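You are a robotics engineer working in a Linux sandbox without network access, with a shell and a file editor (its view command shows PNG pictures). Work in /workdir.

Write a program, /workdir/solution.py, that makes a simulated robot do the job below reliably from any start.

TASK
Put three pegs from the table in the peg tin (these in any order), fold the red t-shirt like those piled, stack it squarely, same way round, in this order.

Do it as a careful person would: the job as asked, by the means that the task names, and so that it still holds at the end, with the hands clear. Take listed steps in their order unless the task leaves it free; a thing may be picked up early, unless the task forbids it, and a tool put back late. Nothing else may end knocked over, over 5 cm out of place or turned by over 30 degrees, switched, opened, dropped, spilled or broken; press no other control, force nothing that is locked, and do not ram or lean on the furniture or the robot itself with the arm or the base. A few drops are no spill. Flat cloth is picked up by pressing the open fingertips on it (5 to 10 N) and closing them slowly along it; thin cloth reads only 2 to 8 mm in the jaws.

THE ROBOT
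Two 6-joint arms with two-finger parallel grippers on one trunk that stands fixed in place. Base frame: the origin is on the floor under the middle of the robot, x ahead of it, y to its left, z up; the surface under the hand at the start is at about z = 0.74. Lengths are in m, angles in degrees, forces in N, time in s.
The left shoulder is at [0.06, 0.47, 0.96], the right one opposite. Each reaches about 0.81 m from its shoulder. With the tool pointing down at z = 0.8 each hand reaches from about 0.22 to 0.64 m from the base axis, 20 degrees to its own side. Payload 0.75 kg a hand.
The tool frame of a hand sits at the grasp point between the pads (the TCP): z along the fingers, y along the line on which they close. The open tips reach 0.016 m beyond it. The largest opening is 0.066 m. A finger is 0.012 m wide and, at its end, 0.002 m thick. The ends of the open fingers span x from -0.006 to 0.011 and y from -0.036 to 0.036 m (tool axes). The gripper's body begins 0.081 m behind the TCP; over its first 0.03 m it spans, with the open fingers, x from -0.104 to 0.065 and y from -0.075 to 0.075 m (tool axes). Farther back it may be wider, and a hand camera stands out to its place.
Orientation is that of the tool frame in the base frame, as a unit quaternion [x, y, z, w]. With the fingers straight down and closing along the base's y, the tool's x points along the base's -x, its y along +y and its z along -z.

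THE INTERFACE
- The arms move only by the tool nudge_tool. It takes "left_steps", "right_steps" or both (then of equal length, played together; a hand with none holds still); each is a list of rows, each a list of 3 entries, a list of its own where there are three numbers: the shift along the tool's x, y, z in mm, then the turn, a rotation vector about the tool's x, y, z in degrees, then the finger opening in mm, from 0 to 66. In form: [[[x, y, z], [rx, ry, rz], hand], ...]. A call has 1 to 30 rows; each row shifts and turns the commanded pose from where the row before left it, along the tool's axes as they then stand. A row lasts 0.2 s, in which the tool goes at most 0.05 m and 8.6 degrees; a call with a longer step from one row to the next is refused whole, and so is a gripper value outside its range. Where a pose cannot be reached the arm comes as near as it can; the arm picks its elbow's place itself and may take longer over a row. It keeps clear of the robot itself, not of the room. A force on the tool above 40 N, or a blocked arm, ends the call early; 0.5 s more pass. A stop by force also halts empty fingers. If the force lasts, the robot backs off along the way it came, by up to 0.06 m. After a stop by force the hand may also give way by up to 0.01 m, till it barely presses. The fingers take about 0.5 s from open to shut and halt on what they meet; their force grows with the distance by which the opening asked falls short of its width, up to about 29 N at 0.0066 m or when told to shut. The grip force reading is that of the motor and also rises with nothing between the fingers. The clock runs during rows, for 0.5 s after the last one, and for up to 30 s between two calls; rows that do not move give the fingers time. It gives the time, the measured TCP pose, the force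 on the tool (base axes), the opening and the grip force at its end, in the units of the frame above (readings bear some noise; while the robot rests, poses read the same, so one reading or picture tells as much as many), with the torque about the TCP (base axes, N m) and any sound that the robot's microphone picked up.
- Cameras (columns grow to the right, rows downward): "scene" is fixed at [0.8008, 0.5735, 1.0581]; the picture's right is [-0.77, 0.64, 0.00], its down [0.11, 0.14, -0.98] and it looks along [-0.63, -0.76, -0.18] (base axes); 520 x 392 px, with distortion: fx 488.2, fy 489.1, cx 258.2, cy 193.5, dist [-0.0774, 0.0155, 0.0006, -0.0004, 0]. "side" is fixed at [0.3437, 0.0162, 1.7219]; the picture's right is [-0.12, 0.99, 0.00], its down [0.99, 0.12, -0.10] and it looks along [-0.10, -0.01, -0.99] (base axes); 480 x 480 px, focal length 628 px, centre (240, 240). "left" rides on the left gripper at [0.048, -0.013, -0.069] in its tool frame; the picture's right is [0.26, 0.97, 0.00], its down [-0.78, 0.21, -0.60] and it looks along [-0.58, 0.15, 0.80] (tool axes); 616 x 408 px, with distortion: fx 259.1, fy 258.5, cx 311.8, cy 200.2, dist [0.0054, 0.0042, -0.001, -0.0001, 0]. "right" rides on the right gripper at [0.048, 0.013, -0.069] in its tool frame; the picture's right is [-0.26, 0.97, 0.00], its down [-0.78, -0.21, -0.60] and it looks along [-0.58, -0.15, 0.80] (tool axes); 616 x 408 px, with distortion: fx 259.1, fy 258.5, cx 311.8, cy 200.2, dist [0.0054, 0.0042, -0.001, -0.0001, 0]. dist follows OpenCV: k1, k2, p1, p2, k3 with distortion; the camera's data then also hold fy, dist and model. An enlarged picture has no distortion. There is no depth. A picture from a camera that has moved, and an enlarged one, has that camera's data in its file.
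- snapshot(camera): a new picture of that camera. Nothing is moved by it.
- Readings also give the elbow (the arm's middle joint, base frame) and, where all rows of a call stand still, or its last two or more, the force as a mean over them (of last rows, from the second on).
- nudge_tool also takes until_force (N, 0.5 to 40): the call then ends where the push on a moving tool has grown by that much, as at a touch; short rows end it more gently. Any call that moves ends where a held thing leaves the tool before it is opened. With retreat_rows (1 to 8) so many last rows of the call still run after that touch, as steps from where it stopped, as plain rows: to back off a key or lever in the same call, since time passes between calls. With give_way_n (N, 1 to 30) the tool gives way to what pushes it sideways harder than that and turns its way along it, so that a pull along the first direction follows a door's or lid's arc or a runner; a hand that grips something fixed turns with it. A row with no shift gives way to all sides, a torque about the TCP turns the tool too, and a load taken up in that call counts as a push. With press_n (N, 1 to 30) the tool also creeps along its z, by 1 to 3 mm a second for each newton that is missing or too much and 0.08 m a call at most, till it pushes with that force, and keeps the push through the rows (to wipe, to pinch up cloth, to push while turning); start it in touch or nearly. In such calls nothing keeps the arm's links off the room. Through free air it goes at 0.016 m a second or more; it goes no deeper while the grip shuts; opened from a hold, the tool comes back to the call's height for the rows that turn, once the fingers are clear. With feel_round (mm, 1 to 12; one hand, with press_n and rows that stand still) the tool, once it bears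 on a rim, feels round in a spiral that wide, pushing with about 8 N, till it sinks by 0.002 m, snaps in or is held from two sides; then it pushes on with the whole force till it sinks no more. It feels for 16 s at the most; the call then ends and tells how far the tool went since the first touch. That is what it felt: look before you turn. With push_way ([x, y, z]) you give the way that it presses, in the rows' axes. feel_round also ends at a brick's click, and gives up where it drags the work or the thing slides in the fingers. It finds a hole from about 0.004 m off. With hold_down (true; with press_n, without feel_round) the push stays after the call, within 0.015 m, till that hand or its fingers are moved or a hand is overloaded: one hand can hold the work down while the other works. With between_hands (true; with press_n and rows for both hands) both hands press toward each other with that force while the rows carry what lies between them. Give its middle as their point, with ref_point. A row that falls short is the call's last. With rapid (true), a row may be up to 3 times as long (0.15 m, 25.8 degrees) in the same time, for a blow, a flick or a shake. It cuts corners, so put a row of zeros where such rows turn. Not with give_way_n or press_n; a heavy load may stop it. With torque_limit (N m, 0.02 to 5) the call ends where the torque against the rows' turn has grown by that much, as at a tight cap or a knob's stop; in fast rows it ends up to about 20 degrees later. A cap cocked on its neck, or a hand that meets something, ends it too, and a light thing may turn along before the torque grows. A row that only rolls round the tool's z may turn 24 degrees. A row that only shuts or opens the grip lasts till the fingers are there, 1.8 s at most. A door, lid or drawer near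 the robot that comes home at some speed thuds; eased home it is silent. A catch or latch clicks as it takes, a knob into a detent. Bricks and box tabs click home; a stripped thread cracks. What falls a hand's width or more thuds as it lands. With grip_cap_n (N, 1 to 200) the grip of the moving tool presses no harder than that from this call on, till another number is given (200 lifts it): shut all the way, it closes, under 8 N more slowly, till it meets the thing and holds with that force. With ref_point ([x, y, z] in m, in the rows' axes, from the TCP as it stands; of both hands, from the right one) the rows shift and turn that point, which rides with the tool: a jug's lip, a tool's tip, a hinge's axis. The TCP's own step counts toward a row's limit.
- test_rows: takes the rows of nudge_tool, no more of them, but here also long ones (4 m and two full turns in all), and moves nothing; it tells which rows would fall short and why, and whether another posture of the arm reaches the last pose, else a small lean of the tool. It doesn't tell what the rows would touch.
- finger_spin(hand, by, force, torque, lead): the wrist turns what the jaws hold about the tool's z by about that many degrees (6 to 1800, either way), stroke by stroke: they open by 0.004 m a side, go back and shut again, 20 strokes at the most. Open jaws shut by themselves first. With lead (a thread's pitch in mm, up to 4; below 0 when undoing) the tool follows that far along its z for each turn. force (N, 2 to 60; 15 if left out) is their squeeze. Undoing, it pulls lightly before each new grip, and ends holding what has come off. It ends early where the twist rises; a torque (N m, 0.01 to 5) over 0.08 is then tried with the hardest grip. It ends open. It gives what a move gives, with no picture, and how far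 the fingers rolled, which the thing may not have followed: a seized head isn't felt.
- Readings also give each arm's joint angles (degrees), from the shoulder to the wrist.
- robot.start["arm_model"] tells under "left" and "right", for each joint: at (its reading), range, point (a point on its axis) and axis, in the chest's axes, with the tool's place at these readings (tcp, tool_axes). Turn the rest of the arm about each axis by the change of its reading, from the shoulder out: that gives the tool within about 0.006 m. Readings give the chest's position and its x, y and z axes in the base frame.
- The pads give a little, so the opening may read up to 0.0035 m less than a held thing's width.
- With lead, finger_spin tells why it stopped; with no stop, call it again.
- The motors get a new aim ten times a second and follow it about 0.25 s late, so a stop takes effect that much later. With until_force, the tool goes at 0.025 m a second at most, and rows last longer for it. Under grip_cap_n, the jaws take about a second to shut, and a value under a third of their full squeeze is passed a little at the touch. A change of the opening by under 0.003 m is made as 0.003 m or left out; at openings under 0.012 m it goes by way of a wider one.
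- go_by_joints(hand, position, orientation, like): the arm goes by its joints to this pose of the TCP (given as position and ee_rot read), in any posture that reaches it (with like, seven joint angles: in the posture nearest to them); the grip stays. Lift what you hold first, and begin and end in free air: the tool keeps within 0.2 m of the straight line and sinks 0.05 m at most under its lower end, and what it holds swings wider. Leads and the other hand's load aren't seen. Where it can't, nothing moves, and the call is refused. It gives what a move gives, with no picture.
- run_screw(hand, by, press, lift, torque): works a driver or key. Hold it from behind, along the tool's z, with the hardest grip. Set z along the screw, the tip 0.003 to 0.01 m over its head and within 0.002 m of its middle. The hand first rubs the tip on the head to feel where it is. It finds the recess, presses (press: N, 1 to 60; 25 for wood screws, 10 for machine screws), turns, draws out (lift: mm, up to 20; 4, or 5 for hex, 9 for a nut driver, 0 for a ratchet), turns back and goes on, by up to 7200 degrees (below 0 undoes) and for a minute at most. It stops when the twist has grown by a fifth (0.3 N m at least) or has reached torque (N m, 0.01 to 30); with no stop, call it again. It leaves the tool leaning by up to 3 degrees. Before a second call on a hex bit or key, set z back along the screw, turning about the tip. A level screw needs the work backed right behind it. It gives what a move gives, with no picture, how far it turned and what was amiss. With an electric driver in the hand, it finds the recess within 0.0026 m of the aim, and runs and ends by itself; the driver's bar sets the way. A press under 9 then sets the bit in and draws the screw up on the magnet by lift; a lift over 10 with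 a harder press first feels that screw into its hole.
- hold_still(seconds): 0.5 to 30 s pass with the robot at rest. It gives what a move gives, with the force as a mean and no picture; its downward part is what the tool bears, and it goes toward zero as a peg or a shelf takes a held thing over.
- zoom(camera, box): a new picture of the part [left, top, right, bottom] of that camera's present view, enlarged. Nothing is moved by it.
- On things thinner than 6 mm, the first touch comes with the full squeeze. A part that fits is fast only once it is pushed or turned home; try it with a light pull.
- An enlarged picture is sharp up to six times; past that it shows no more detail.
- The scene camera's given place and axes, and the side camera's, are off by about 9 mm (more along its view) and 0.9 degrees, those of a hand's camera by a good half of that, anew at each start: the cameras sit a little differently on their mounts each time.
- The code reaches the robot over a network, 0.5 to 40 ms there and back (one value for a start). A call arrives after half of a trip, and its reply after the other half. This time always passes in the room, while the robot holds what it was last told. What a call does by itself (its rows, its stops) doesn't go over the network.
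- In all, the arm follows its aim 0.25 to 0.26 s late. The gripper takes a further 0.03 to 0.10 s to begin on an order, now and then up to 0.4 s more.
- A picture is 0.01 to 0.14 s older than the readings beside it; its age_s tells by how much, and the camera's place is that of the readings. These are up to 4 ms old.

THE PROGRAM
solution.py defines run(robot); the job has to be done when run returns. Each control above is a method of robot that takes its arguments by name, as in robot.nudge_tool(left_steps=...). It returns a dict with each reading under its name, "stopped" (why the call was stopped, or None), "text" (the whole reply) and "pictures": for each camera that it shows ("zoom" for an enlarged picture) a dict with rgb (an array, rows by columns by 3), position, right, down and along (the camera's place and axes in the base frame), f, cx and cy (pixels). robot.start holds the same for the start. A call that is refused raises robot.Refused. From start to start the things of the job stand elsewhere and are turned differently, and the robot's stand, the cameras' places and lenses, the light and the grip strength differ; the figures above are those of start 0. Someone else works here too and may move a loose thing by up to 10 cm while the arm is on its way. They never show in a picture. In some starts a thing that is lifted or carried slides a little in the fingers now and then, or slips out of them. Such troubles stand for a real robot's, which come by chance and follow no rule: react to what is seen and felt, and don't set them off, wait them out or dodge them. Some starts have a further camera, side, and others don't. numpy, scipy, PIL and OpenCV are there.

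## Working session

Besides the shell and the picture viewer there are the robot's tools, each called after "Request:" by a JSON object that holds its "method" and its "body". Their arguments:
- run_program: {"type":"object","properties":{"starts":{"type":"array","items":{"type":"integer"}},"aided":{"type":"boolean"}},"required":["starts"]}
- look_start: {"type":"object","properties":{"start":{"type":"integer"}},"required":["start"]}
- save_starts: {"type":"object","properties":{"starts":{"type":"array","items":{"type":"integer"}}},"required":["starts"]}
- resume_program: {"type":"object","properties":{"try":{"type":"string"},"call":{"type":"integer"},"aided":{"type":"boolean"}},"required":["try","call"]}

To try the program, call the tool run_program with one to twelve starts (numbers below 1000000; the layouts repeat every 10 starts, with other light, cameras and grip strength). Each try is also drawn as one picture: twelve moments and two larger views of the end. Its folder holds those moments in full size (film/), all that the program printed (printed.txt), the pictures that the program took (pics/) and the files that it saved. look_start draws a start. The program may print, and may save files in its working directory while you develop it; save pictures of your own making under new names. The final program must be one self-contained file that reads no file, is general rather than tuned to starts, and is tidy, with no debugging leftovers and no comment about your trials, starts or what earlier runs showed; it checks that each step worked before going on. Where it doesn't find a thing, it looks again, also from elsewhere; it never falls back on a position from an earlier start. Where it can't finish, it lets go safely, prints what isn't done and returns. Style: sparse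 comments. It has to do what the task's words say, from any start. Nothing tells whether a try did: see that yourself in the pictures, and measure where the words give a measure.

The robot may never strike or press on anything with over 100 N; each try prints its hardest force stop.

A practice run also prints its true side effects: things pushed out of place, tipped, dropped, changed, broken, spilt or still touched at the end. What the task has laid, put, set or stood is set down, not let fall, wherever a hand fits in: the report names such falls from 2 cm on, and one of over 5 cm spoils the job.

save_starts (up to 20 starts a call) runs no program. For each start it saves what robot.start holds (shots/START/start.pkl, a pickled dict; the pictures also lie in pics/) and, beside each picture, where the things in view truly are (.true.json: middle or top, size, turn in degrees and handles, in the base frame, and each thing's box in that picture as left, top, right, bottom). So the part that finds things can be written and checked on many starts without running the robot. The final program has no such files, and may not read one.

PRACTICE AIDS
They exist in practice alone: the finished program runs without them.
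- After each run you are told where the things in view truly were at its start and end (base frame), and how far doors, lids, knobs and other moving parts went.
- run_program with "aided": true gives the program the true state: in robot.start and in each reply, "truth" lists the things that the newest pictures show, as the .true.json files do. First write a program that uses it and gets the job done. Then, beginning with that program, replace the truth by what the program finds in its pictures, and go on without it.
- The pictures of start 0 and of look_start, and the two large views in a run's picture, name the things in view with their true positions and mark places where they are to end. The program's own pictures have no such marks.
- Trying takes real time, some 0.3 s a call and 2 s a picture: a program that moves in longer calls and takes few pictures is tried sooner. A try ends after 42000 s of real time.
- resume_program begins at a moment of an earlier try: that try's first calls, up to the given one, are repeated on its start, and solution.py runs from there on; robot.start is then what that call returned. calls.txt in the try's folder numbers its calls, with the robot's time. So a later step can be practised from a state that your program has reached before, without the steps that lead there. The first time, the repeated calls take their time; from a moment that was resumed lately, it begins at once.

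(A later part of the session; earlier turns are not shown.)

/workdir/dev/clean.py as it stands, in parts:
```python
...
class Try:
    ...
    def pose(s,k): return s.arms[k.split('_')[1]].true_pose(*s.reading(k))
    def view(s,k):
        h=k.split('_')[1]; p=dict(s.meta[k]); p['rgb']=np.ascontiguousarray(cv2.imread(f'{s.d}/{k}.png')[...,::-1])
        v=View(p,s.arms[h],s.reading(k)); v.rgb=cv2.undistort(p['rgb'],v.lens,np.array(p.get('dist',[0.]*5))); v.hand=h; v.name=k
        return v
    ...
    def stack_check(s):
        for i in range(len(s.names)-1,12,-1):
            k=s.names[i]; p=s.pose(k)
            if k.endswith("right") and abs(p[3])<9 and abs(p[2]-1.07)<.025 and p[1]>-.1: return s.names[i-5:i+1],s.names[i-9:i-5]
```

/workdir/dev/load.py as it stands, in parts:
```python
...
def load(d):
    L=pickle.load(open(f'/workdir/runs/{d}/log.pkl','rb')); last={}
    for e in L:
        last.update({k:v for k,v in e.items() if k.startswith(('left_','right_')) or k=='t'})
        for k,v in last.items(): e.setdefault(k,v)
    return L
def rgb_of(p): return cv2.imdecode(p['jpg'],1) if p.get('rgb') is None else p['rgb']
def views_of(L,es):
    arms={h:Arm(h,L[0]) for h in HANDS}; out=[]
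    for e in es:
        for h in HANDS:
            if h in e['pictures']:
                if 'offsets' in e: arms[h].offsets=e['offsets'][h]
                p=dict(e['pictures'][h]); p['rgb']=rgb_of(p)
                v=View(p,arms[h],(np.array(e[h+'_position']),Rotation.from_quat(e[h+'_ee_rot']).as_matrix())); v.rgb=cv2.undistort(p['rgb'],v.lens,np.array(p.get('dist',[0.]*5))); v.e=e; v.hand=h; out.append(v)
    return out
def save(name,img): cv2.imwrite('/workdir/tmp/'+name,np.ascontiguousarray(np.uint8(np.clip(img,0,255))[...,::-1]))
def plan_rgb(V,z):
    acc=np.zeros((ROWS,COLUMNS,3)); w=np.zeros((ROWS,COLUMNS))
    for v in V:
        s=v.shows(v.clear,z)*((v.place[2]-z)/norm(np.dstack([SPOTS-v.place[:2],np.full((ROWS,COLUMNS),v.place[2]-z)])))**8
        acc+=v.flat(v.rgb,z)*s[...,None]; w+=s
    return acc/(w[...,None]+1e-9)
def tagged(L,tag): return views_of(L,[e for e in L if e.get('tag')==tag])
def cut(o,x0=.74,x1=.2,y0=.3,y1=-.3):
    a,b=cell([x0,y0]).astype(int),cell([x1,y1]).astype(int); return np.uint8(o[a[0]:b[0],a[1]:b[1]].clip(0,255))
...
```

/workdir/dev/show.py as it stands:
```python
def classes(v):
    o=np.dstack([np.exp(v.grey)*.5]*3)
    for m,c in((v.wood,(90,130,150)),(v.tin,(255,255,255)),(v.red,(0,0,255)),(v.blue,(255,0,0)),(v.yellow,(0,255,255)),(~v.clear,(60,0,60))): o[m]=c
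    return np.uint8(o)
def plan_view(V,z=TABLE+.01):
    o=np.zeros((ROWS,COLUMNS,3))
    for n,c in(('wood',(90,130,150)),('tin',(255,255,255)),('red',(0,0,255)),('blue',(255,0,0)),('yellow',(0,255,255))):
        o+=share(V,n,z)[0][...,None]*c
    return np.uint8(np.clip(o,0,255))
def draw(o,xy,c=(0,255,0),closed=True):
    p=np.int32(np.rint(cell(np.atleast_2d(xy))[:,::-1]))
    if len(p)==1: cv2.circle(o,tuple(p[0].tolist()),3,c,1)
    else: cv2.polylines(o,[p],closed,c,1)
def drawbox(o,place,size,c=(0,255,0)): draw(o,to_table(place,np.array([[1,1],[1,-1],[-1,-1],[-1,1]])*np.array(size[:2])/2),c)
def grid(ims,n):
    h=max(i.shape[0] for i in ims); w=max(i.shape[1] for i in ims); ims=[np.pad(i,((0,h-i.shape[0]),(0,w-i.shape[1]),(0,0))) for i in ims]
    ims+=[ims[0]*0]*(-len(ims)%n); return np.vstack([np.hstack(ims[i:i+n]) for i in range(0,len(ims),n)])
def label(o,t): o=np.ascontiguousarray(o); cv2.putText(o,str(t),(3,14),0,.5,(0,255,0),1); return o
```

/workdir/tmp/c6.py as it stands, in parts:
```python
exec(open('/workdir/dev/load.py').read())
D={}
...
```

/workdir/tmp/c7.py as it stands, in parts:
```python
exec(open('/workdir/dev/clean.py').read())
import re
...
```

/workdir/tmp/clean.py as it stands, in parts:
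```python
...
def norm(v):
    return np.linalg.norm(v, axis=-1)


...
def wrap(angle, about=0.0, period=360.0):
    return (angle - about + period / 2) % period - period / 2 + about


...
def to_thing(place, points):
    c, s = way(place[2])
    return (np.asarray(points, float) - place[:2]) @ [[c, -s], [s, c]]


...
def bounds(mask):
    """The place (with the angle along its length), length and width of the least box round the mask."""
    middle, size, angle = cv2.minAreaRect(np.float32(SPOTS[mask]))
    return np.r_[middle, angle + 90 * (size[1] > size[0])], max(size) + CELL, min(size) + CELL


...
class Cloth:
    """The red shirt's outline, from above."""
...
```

```bash
cd /workdir && cp tmp/solution_030.py solution.py; grep -h "^SEE\|LATE\|NEAT\|LOCATE\|TAKE\|FAILED\|SPREAD" runs/032_start71/log.txt | cut -c1-230; grep "^#" runs/032_start71/log.txt | sed -n '1p;$p' | cut -c1-120
```

```text
TAKE take_end<take_shoulders<fold_over<trial ({left:([0.25, 0.08] [0.878, -0.478]), right:([0.259, -0.077] [0.815, 0.58])} 0.031 0.043 20 {left:-118.541, right:-54.541} 0.06 (0.003 0.002 0.002)) -> {left:[0.273, 0.068, 0.742, -128
SEE 1.see_packet  place [0.23, -0.002, -176.541] pile [0.429, -0.46, -3.177]
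NEAT False [-0.006, 0.015] fill 0.772 True bulge 0.027
TAKE take_end<take_fold<unfold<trial ({left:([0.505, 0.082] [0.998, 0.06]), right:([0.505, -0.052] [0.998, 0.06])} 0.025 0.041 20 {left:-86.541, right:-86.541} 0.06 (0.002 0.002 0.002)) -> {left:[0.525, 0.083, 0.743, -86.541, 1.08
SEE 2.unfold  place [0.23, -0.002, -176.541] pile [0.429, -0.46, -3.177]
TAKE spread_by_shoulders<unfold<trial<<module> ({left:([0.484, 0.075] [-0.917, -0.398]), right:([0.49, -0.048] [-0.959, 0.285])} 0.018 0.032 40) -> None
SEE 3.spread  place [0.5, 0.014, -356.541] pile [0.429, -0.46, -3.177]
LOCATE [0.485, 0.029, 22.865] misfit 0.689 sleeves -0.076 up True
SEE 4.shake_out  place [0.485, 0.029, 22.865] pile [0.429, -0.46, -3.177]
TAKE shake_out<spread<trial<<module> ({left:([0.276, 0.109] [0.774, -0.633]), right:([0.293, -0.074] [0.736, 0.677])} 0.02 0.038 30 {left:55, right:-55} 0.05) -> {left:[0.289, 0.099, 0.74, 55.0, 0.0, 0.0], right:[0.304, -0.063, 0.
#68 hang<trail<shake_out<spread rows 11 t 371.7 real 3846 FAILED stopped in row 1 (left hand): the held thing left the tool; the commanded pose is now the measured one 
SEE 5.spread  place [0.485, 0.029, 22.865] pile [0.429, -0.46, -3.177]
LOCATE [0.327, -0.192, -171.175] misfit 0.596 sleeves -0.096 up False
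TAKE shake_out<spread<trial<<module> ({left:([0.406, -0.031] [0.72, -0.694]), right:([0.334, -0.233] [0.677, 0.736])} 0.02 0.038 30 {left:47, right:-47} 0.05) -> {left:[0.425, -0.043, 0.741, 47.0, 0.444, -12.72], right:[0.345, -0.
#96 shake_out<spread<trial<<module> rows 2 t 405.2 real 4470 FAILED stopped in row 2 (left hand): the held thing left the tool; the commanded pose is now the measured one 
SEE 6.spread  place [0.327, -0.192, -171.175] pile [0.429, -0.46, -3.177]
LOCATE [0.237, -0.239, -148.99] misfit 0.414 sleeves -0.05 up True
TAKE shake_out<spread<trial<<module> ({left:([0.221, -0.037] [0.849, -0.528]), right:([0.243, -0.239] [0.668, 0.744])} 0.02 0.038 30 {left:39, right:-39} 0.05) -> {left:[0.236, -0.045, 0.742, 39.0, -11.657, -9.44], right:[0.254, -
LATE
#1 take<take_end<take_shoulders<fold_over rows 16 t 292.1 real 2422  
#129 lower<trail<shake_out<spread rows 17 t 442.5 real 5018  
```

```bash
cd /workdir && python - <<'E'
exec(open('/workdir/dev/load.py').read())
L=load('032_start71'); ims=[]; seen=[]
for e in L:
    t=e.get('tag')
    if t and t not in seen:
        seen.append(t)
        if t.startswith('peek:'):
            if '>' in t: ims.append(label(cv2.resize(rgb_of(e['pictures']['scene']),(300,260)),t[5:]))
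        else:
            V=tagged(L,t); ims.append(label(cv2.resize(cut(plan_rgb(V,.748),.76,.2,.32,-.32),(300,260)),t))
print(len(ims)); save('a.png',grid(ims,5))
E
```

```text
23
```

View /workdir/tmp/a.png

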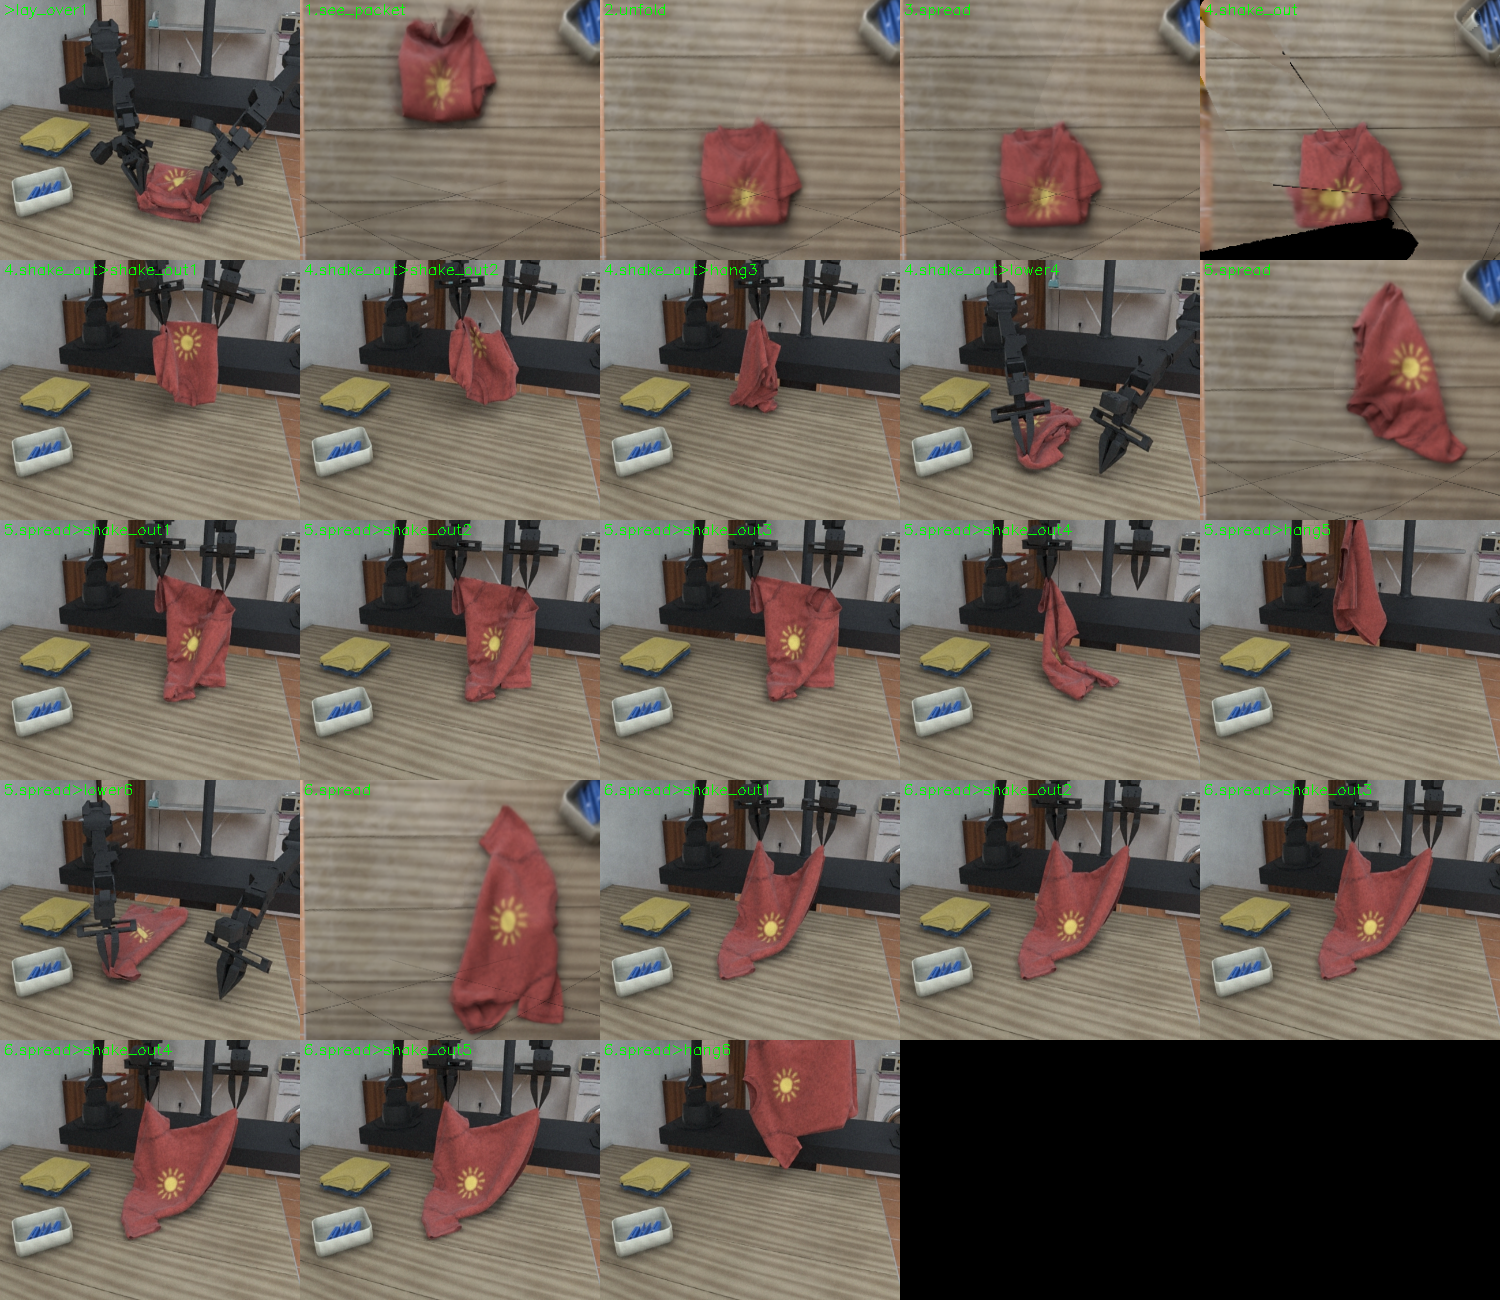

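```bash
cd /workdir && awk '/SEE 2.unfold/,/SEE 3.spread/' runs/032_start71/log.txt | cut -c1-170; for s in 40 41 42; do echo == $s; awk '/SEE 1[01].unfold/,0' runs/022_start$s/log.txt | cut -c1-150 | tail -9; done
```

```text
SEE 2.unfold  place [0.23, -0.002, -176.541] pile [0.429, -0.46, -3.177]
#34 take<spread_by_shoulders<unfold<trial rows 9 t 332.3 real 3141  
     l [0.482, 0.075, 0.783] [-67.0, 2.0, -36.0] e [-1.0, -4.0, 10.0] F [0.8, -1.3, 2.4] w 32.1 
     r [0.488, -0.048, 0.783] [73.0, -2.0, 36.0] e [3.0, 3.0, 6.0] F [0.6, 1.5, 2.3] w 32.1
#35 pinch<take<spread_by_shoulders<unfold rows 5 t 333.8 real 3171  
     l [0.482, 0.079, 0.73] [-67.0, 2.0, -36.0] e [-1.0, -5.0, 18.0] F [-12.7, 9.8, 16.1] w 29.7 
     r [0.485, -0.051, 0.733] [73.0, -2.0, 36.0] e [5.0, 3.0, 12.0] F [-6.8, -6.1, 9.4] w 31.2
#36 pinch<take<spread_by_shoulders<unfold rows 6 t 335.6 real 3219  
     l [0.471, 0.074, 0.73] [-67.0, 2.0, -36.0] e [15.0, 1.0, 15.0] F [6.4, -0.7, 6.4] w 0.0 
     r [0.473, -0.047, 0.733] [73.0, -2.0, 36.0] e [20.0, -4.0, 8.0] F [10.7, 5.1, 2.3] w 0.0
#37 take<spread_by_shoulders<unfold<trial rows 7 t 337.5 real 3272  
     l [0.482, 0.069, 0.784] [-67.0, 2.0, -36.0] e [-4.0, 1.0, -0.0] F [-2.7, 1.6, -0.2] w 42.6 
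     r [0.488, -0.043, 0.784] [73.0, -2.0, 36.0] e [-1.0, -2.0, -6.0] F [-4.3, -2.4, 0.6] w 42.0
#38 pinch<take<spread_by_shoulders<unfold rows 5 t 339.1 real 3310  
     l [0.487, 0.069, 0.741] [-67.0, 2.0, -36.0] e [-3.0, -2.0, 8.0] F [-7.7, 6.2, 7.3] w 42.0 
     r [0.489, -0.041, 0.746] [73.0, -2.0, 36.0] e [2.0, -2.0, 2.0] F [-6.4, -4.3, 2.9] w 42.0
#39 pinch<take<spread_by_shoulders<unfold rows 6 t 340.8 real 3358  
     l [0.471, 0.062, 0.74] [-67.0, 2.0, -36.0] e [8.0, 2.0, 5.0] F [6.3, -2.4, 0.2] w 0.0 
     r [0.472, -0.036, 0.746] [73.0, -2.0, 36.0] e [14.0, -6.0, -4.0] F [8.3, 4.1, -0.1] w 0.0
#40 take<spread_by_shoulders<unfold<trial rows 7 t 342.8 real 3405  
     l [0.479, 0.072, 0.785] [-67.0, 2.0, -36.0] e [-5.0, -3.0, 1.0] F [-0.5, 0.8, -0.2] w 52.5 
     r [0.485, -0.045, 0.785] [73.0, -2.0, 36.0] e [-2.0, -0.0, -7.0] F [-1.5, -0.6, -1.3] w 52.8
#41 pinch<take<spread_by_shoulders<unfold rows 5 t 344.3 real 3436  
     l [0.484, 0.074, 0.74] [-67.0, 2.0, -36.0] e [-4.0, -3.0, 10.0] F [-7.4, 6.0, 7.6] w 51.9 
     r [0.487, -0.045, 0.748] [73.0, -2.0, 36.0] e [-0.0, 1.0, 2.0] F [-5.9, -4.1, 2.3] w 52.8
#42 pinch<take<spread_by_shoulders<unfold rows 6 t 346.0 real 3480  
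     l [0.464, 0.066, 0.739] [-67.0, 2.0, -36.0] e [9.0, 2.0, 6.0] F [5.8, -2.1, 1.4] w 0.0 
     r [0.467, -0.039, 0.747] [73.0, -2.0, 36.0] e [12.0, -6.0, -5.0] F [8.0, 4.2, -2.5] w 0.0
#43 let_go<take<spread_by_shoulders<unfold rows 6 t 347.8 real 3521  
     l [0.464, 0.066, 0.824] [-67.0, 2.0, -36.0] e [-3.0, 2.0, -9.0] F [2.1, -0.5, -3.6] w 18.6 
     r [0.467, -0.039, 0.832] [73.0, -2.0, 36.0] e [3.0, -3.0, -13.0] F [1.7, 0.5, -3.3] w 19.2
TAKE spread_by_shoulders<unfold<trial<<module> ({left:([0.484, 0.075] [-0.917, -0.398]), right:([0.49, -0.048] [-0.959, 0.285])} 0.018 0.032 40) -> None
#44 see<spread<trial<<module> rows 12 t 350.9 real 3536  
     l [0.27, 0.146, 1.07] [-0.0, -8.0, 0.0] e [1.0, 3.0, -3.0] F [0.4, 0.5, -2.7] w 66.0 
     r [0.27, -0.134, 1.07] [-0.0, -8.0, 0.0] e [4.0, 1.0, -8.0] F [-0.5, -0.4, -3.5] w 66.0
#47 see<spread<trial<<module> rows 4 t 352.4 real 3546  
     l [0.4, 0.146, 1.04] [-0.0, -8.0, 0.0] e [-3.0, 2.0, 4.0] F [-5.4, 5.5, -3.3] w 66.0 
     r [0.4, -0.134, 1.04] [-0.0, -8.0, 0.0] e [1.0, 1.0, 2.0] F [-7.7, -7.3, -4.1] w 66.0
#50 see<spread<trial<<module> rows 6 t 354.2 real 3555  
     l [0.36, 0.166, 1.02] [-45.0, -6.0, 6.0] e [2.0, 1.0, -1.0] F [6.0, -6.2, 1.7] w 66.0 
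     r [0.36, -0.154, 1.02] [45.0, -6.0, -6.0] e [6.0, 2.0, -4.0] F [7.8, 7.6, 3.0] w 66.0
SEE 3.spread  place [0.5, 0.014, -356.541] pile [0.429, -0.46, -3.177]
== 40
     r [0.499, -0.043, 0.745] [73.0, 4.0, 36.0] e [-2.0, 1.0, 4.0] F [-6.2, -3.5, 4.9] w 43.3
#221 pinch<take<spread_by_shoulders<unfold rows 6 t 285.3 real 8233  
     l [0.494, 0.06, 0.747] [-67.0, -4.0, -36.0] e [7.0, 2.0, -2.0] F [7.7, -3.1, -0.3] w 0.0 
     r [0.482, -0.038, 0.747] [73.0, 4.0, 36.0] e [9.0, -3.0, 2.0] F [5.6, 4.3, 1.0] w 3.1
#222 take<spread_by_shoulders<unfold<work rows 6 t 287.1 real 8460  
     l [0.503, 0.07, 0.787] [-67.0, -4.0, -36.0] e [-4.0, -1.0, -5.0] F [-1.9, 0.6, -0.1] w 53.4
#223 pinch<take<spread_by_shoulders<unfold rows 4 t 288.4 real 8640  
     l [0.508, 0.071, 0.749] [-67.0, -4.0, -36.0] e [-5.0, -2.0, 2.0] F [-7.8, 4.9, 3.4] w 53.0
LATE
== 41
SEE 11.unfold  place [0.226, -0.002, -176.164] pile [0.428, -0.458, -2.692]
#274 take<spread_by_shoulders<unfold<work rows 9 t 335.4 real 8547  
     l [0.492, 0.077, 0.783] [-66.0, 4.0, -36.0] e [3.0, -4.0, 7.0] F [-0.1, -0.6, 2.1] w 31.9 
     r [0.504, -0.045, 0.783] [74.0, -4.0, 36.0] e [0.0, 2.0, -1.0] F [-4.6, -1.5, 2.4] w 31.6
#275 pinch<take<spread_by_shoulders<unfold rows 5 t 336.9 real 8633  
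     l [0.488, 0.081, 0.732] [-66.0, 4.0, -36.0] e [3.0, -5.0, 14.0] F [-3.9, 3.9, 10.8] w 31.0 
     r [0.504, -0.047, 0.74] [74.0, -4.0, 36.0] e [0.0, 2.0, 7.0] F [-11.0, -9.1, 11.2] w 30.4
LATE
== 42
     l [0.49, 0.054, 0.737] [-69.0, 3.0, -40.0] e [14.0, 1.0, 7.0] F [7.1, -2.4, 4.0] w 0.0 
     r [0.495, -0.037, 0.739] [71.0, -3.0, 40.0] e [18.0, -5.0, 7.0] F [9.7, 3.4, 3.2] w 0.0
#267 take<spread_by_shoulders<unfold<work rows 7 t 339.9 real 8556  
     l [0.5, 0.052, 0.784] [-69.0, 3.0, -40.0] e [-4.0, 0.0, -7.0] F [-2.1, 2.8, -0.2] w 42.2 
     r [0.506, -0.036, 0.785] [71.0, -3.0, 40.0] e [-1.0, -3.0, -9.0] F [0.6, -0.7, -0.3] w 42.9
#268 pinch<take<spread_by_shoulders<unfold rows 4 t 341.6 real 8634  
     l [0.504, 0.052, 0.747] [-69.0, 3.0, -40.0] e [-3.0, -2.0, 1.0] F [-6.4, 3.1, 2.5] w 42.2 
     r [0.507, -0.033, 0.75] [71.0, -3.0, 40.0] e [2.0, -3.0, 1.0] F [-8.2, -5.5, 2.5] w 42.9
LATE
```

Request:
{"method": "save_starts", "body": {"starts": [71]}}

```text
shots/71: start.pkl, pics/000_scene.true.json, pics/000_right.true.json, pics/000_left.true.json, pics/000_side.true.json
```

```bash
cd /workdir && cmp solution.py runs/030_start76/solution.py && echo "identical to the tested file"; cat runs/030_start*/calls.txt | cut -d' ' -f4- | sort | uniq -c | sort -rn | head; cat > tmp/c8.py <<'E'
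exec(open('/workdir/dev/clean.py').read())
Y={77:(.383,-.375,-83),78:(.478,-.393,-71),79:(.395,-.335,-78),80:(.381,-.441,-95),81:(.432,-.453,-95),82:(.393,-.495,-72),83:(.423,-.392,-92),84:(.486,-.37,-99),85:(.414,-.42,-80),87:(.381,-.373,-80)}
B={77:(.386,-.371,-85),78:(.48,-.391,-74),79:(.397,-.328,-79),80:(.382,-.444,-96),81:(.434,-.455,-96),82:(.387,-.479,-70),83:(.424,-.395,-94),84:(.484,-.377,-99),85:(.417,-.415,-83),87:(.384,-.366,-82)}
ims=[]
for n in range(76,88):
    T=Try('030',n); chk,_=T.stack_check(); after=T.names[T.names.index(chk[-1])+1:]
    last=[k for k in after if k.endswith('right') and T.pose(k)[4]<-1 and T.pose(k)[0]<.43 and norm(T.pose(k)[4:])>13][-2:]
    V=[T.view(k) for k in last]; cl=Cloth(V,T.table,.796,.6); p,l,w=bounds(cl.mask); p[2]=wrap(p[2],0,180)
    o=np.uint8(plan_rgb(V,.796)); s=f'{n} size {l*1e3:.0f}x{w*1e3:.0f} (pile {T.pile.length*1e3:.0f}x{T.pile.width*1e3:.0f})'
    for name,D,col in(('yellow',Y,(0,255,0)),('blue',B,(0,200,255))):
        if n in D:
            c=np.array(D[n])+[0,0,90]; pts=to_thing(c,cl.points); drawbox(o,c,(.229,.189),col)
            s+=f' | past {name} far,left,near,right {np.round((np.r_[pts.max(0),-pts.min(0)]-np.tile([.229,.189],2)/2)*1e3)} turn {p[2]-c[2]:.0f}'
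    print(s); ims.append(label(cv2.resize(cut(o,p[0]+.17,p[0]-.17,p[1]+.17,p[1]-.17),(320,320),interpolation=cv2.INTER_CUBIC),n))
save('a.png',grid(ims,4))
E
python tmp/c8.py
```

```text
identical to the tested file
   2287 nudge_tool
   1535 snapshot
     38 test_rows
76 size 224x198 (pile 221x186)
77 size 230x198 (pile 223x183) | past yellow far,left,near,right [-5. -0.  6.  9.] turn -3 | past blue far,left,near,right [-9. -5.  8. 11.] turn -1
78 size 228x200 (pile 221x184) | past yellow far,left,near,right [-8.  5. 12.  8.] turn -4 | past blue far,left,near,right [-12.  -1.  10.  10.] turn -1
79 size 232x206 (pile 220x183) | past yellow far,left,near,right [-6.  5.  7. 12.] turn 1 | past blue far,left,near,right [-9. -2. 12. 20.] turn 2
80 size 233x192 (pile 222x183) | past yellow far,left,near,right [ 8.  1. -5.  1.] turn 1 | past blue far,left,near,right [ 7.  5. -4. -2.] turn 2
81 size 235x176 (pile 223x183) | past yellow far,left,near,right [ 3. -7.  4. -5.] turn 3 | past blue far,left,near,right [ 2. -5.  7. -6.] turn 4
82 size 224x193 (pile 223x185) | past yellow far,left,near,right [-2.  1. -4.  4.] turn 3 | past blue far,left,near,right [ -3. -17.  -4.  19.] turn 1
83 size 218x188 (pile 221x181) | past yellow far,left,near,right [-16.  -4.   3.   1.] turn 0 | past blue far,left,near,right [-15.   1.   4.   0.] turn 2
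84 size 220x188 (pile 221x182) | past yellow far,left,near,right [-13.   0.   4.  -2.] turn 2 | past blue far,left,near,right [-12.   7.   3.  -9.] turn 2
85 size 224x202 (pile 222x183) | past yellow far,left,near,right [-10.   8.   7.   1.] turn -1 | past blue far,left,near,right [-15.   2.   7.  11.] turn 2
86 size 232x228 (pile 219x184)
87 size 241x201 (pile 223x184) | past yellow far,left,near,right [-0.  2. 10.  9.] turn 1 | past blue far,left,near,right [-2. -3. 12. 16.] turn 3
```

View /workdir/tmp/a.png

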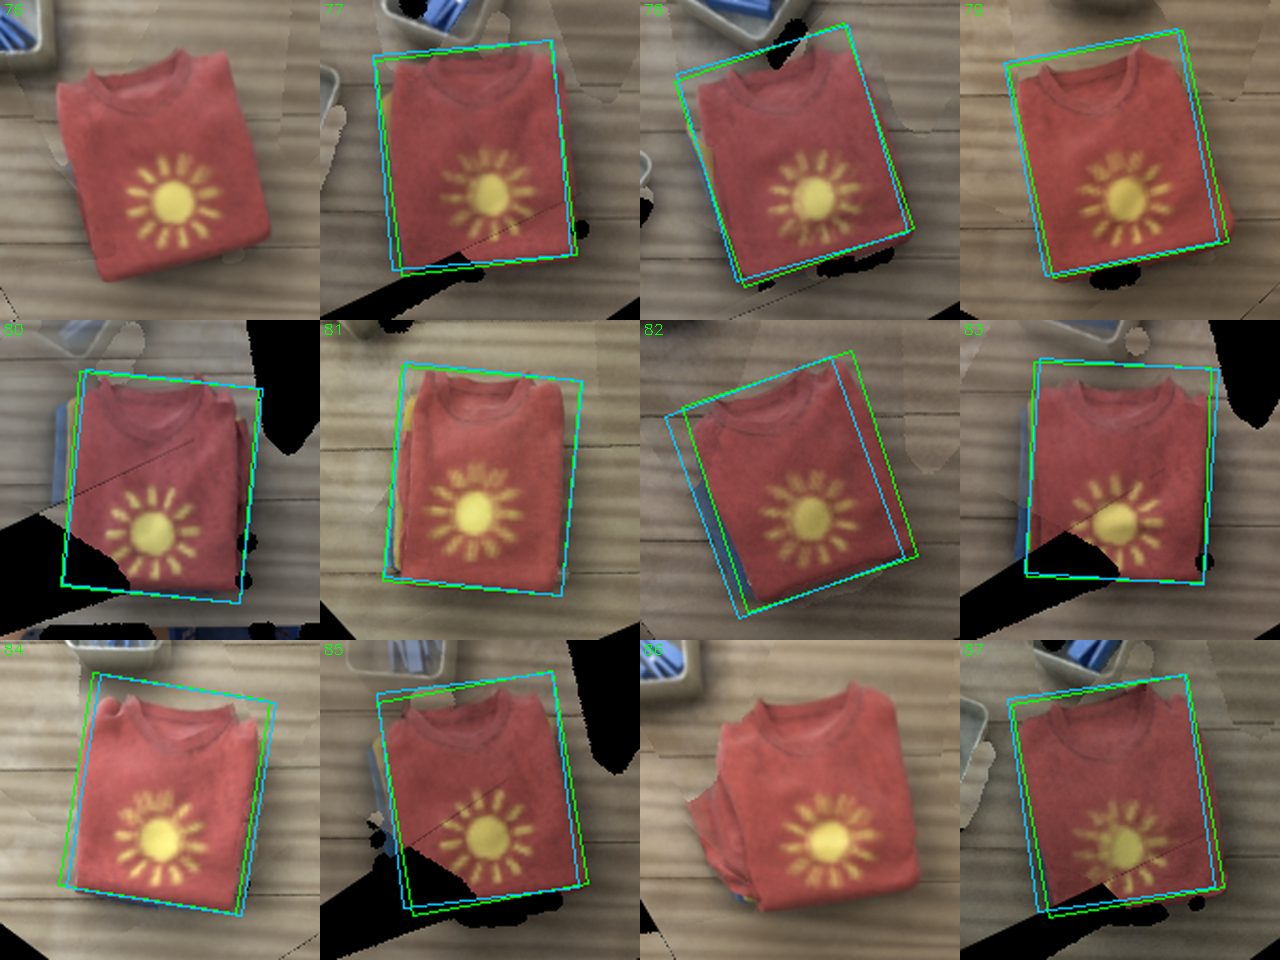

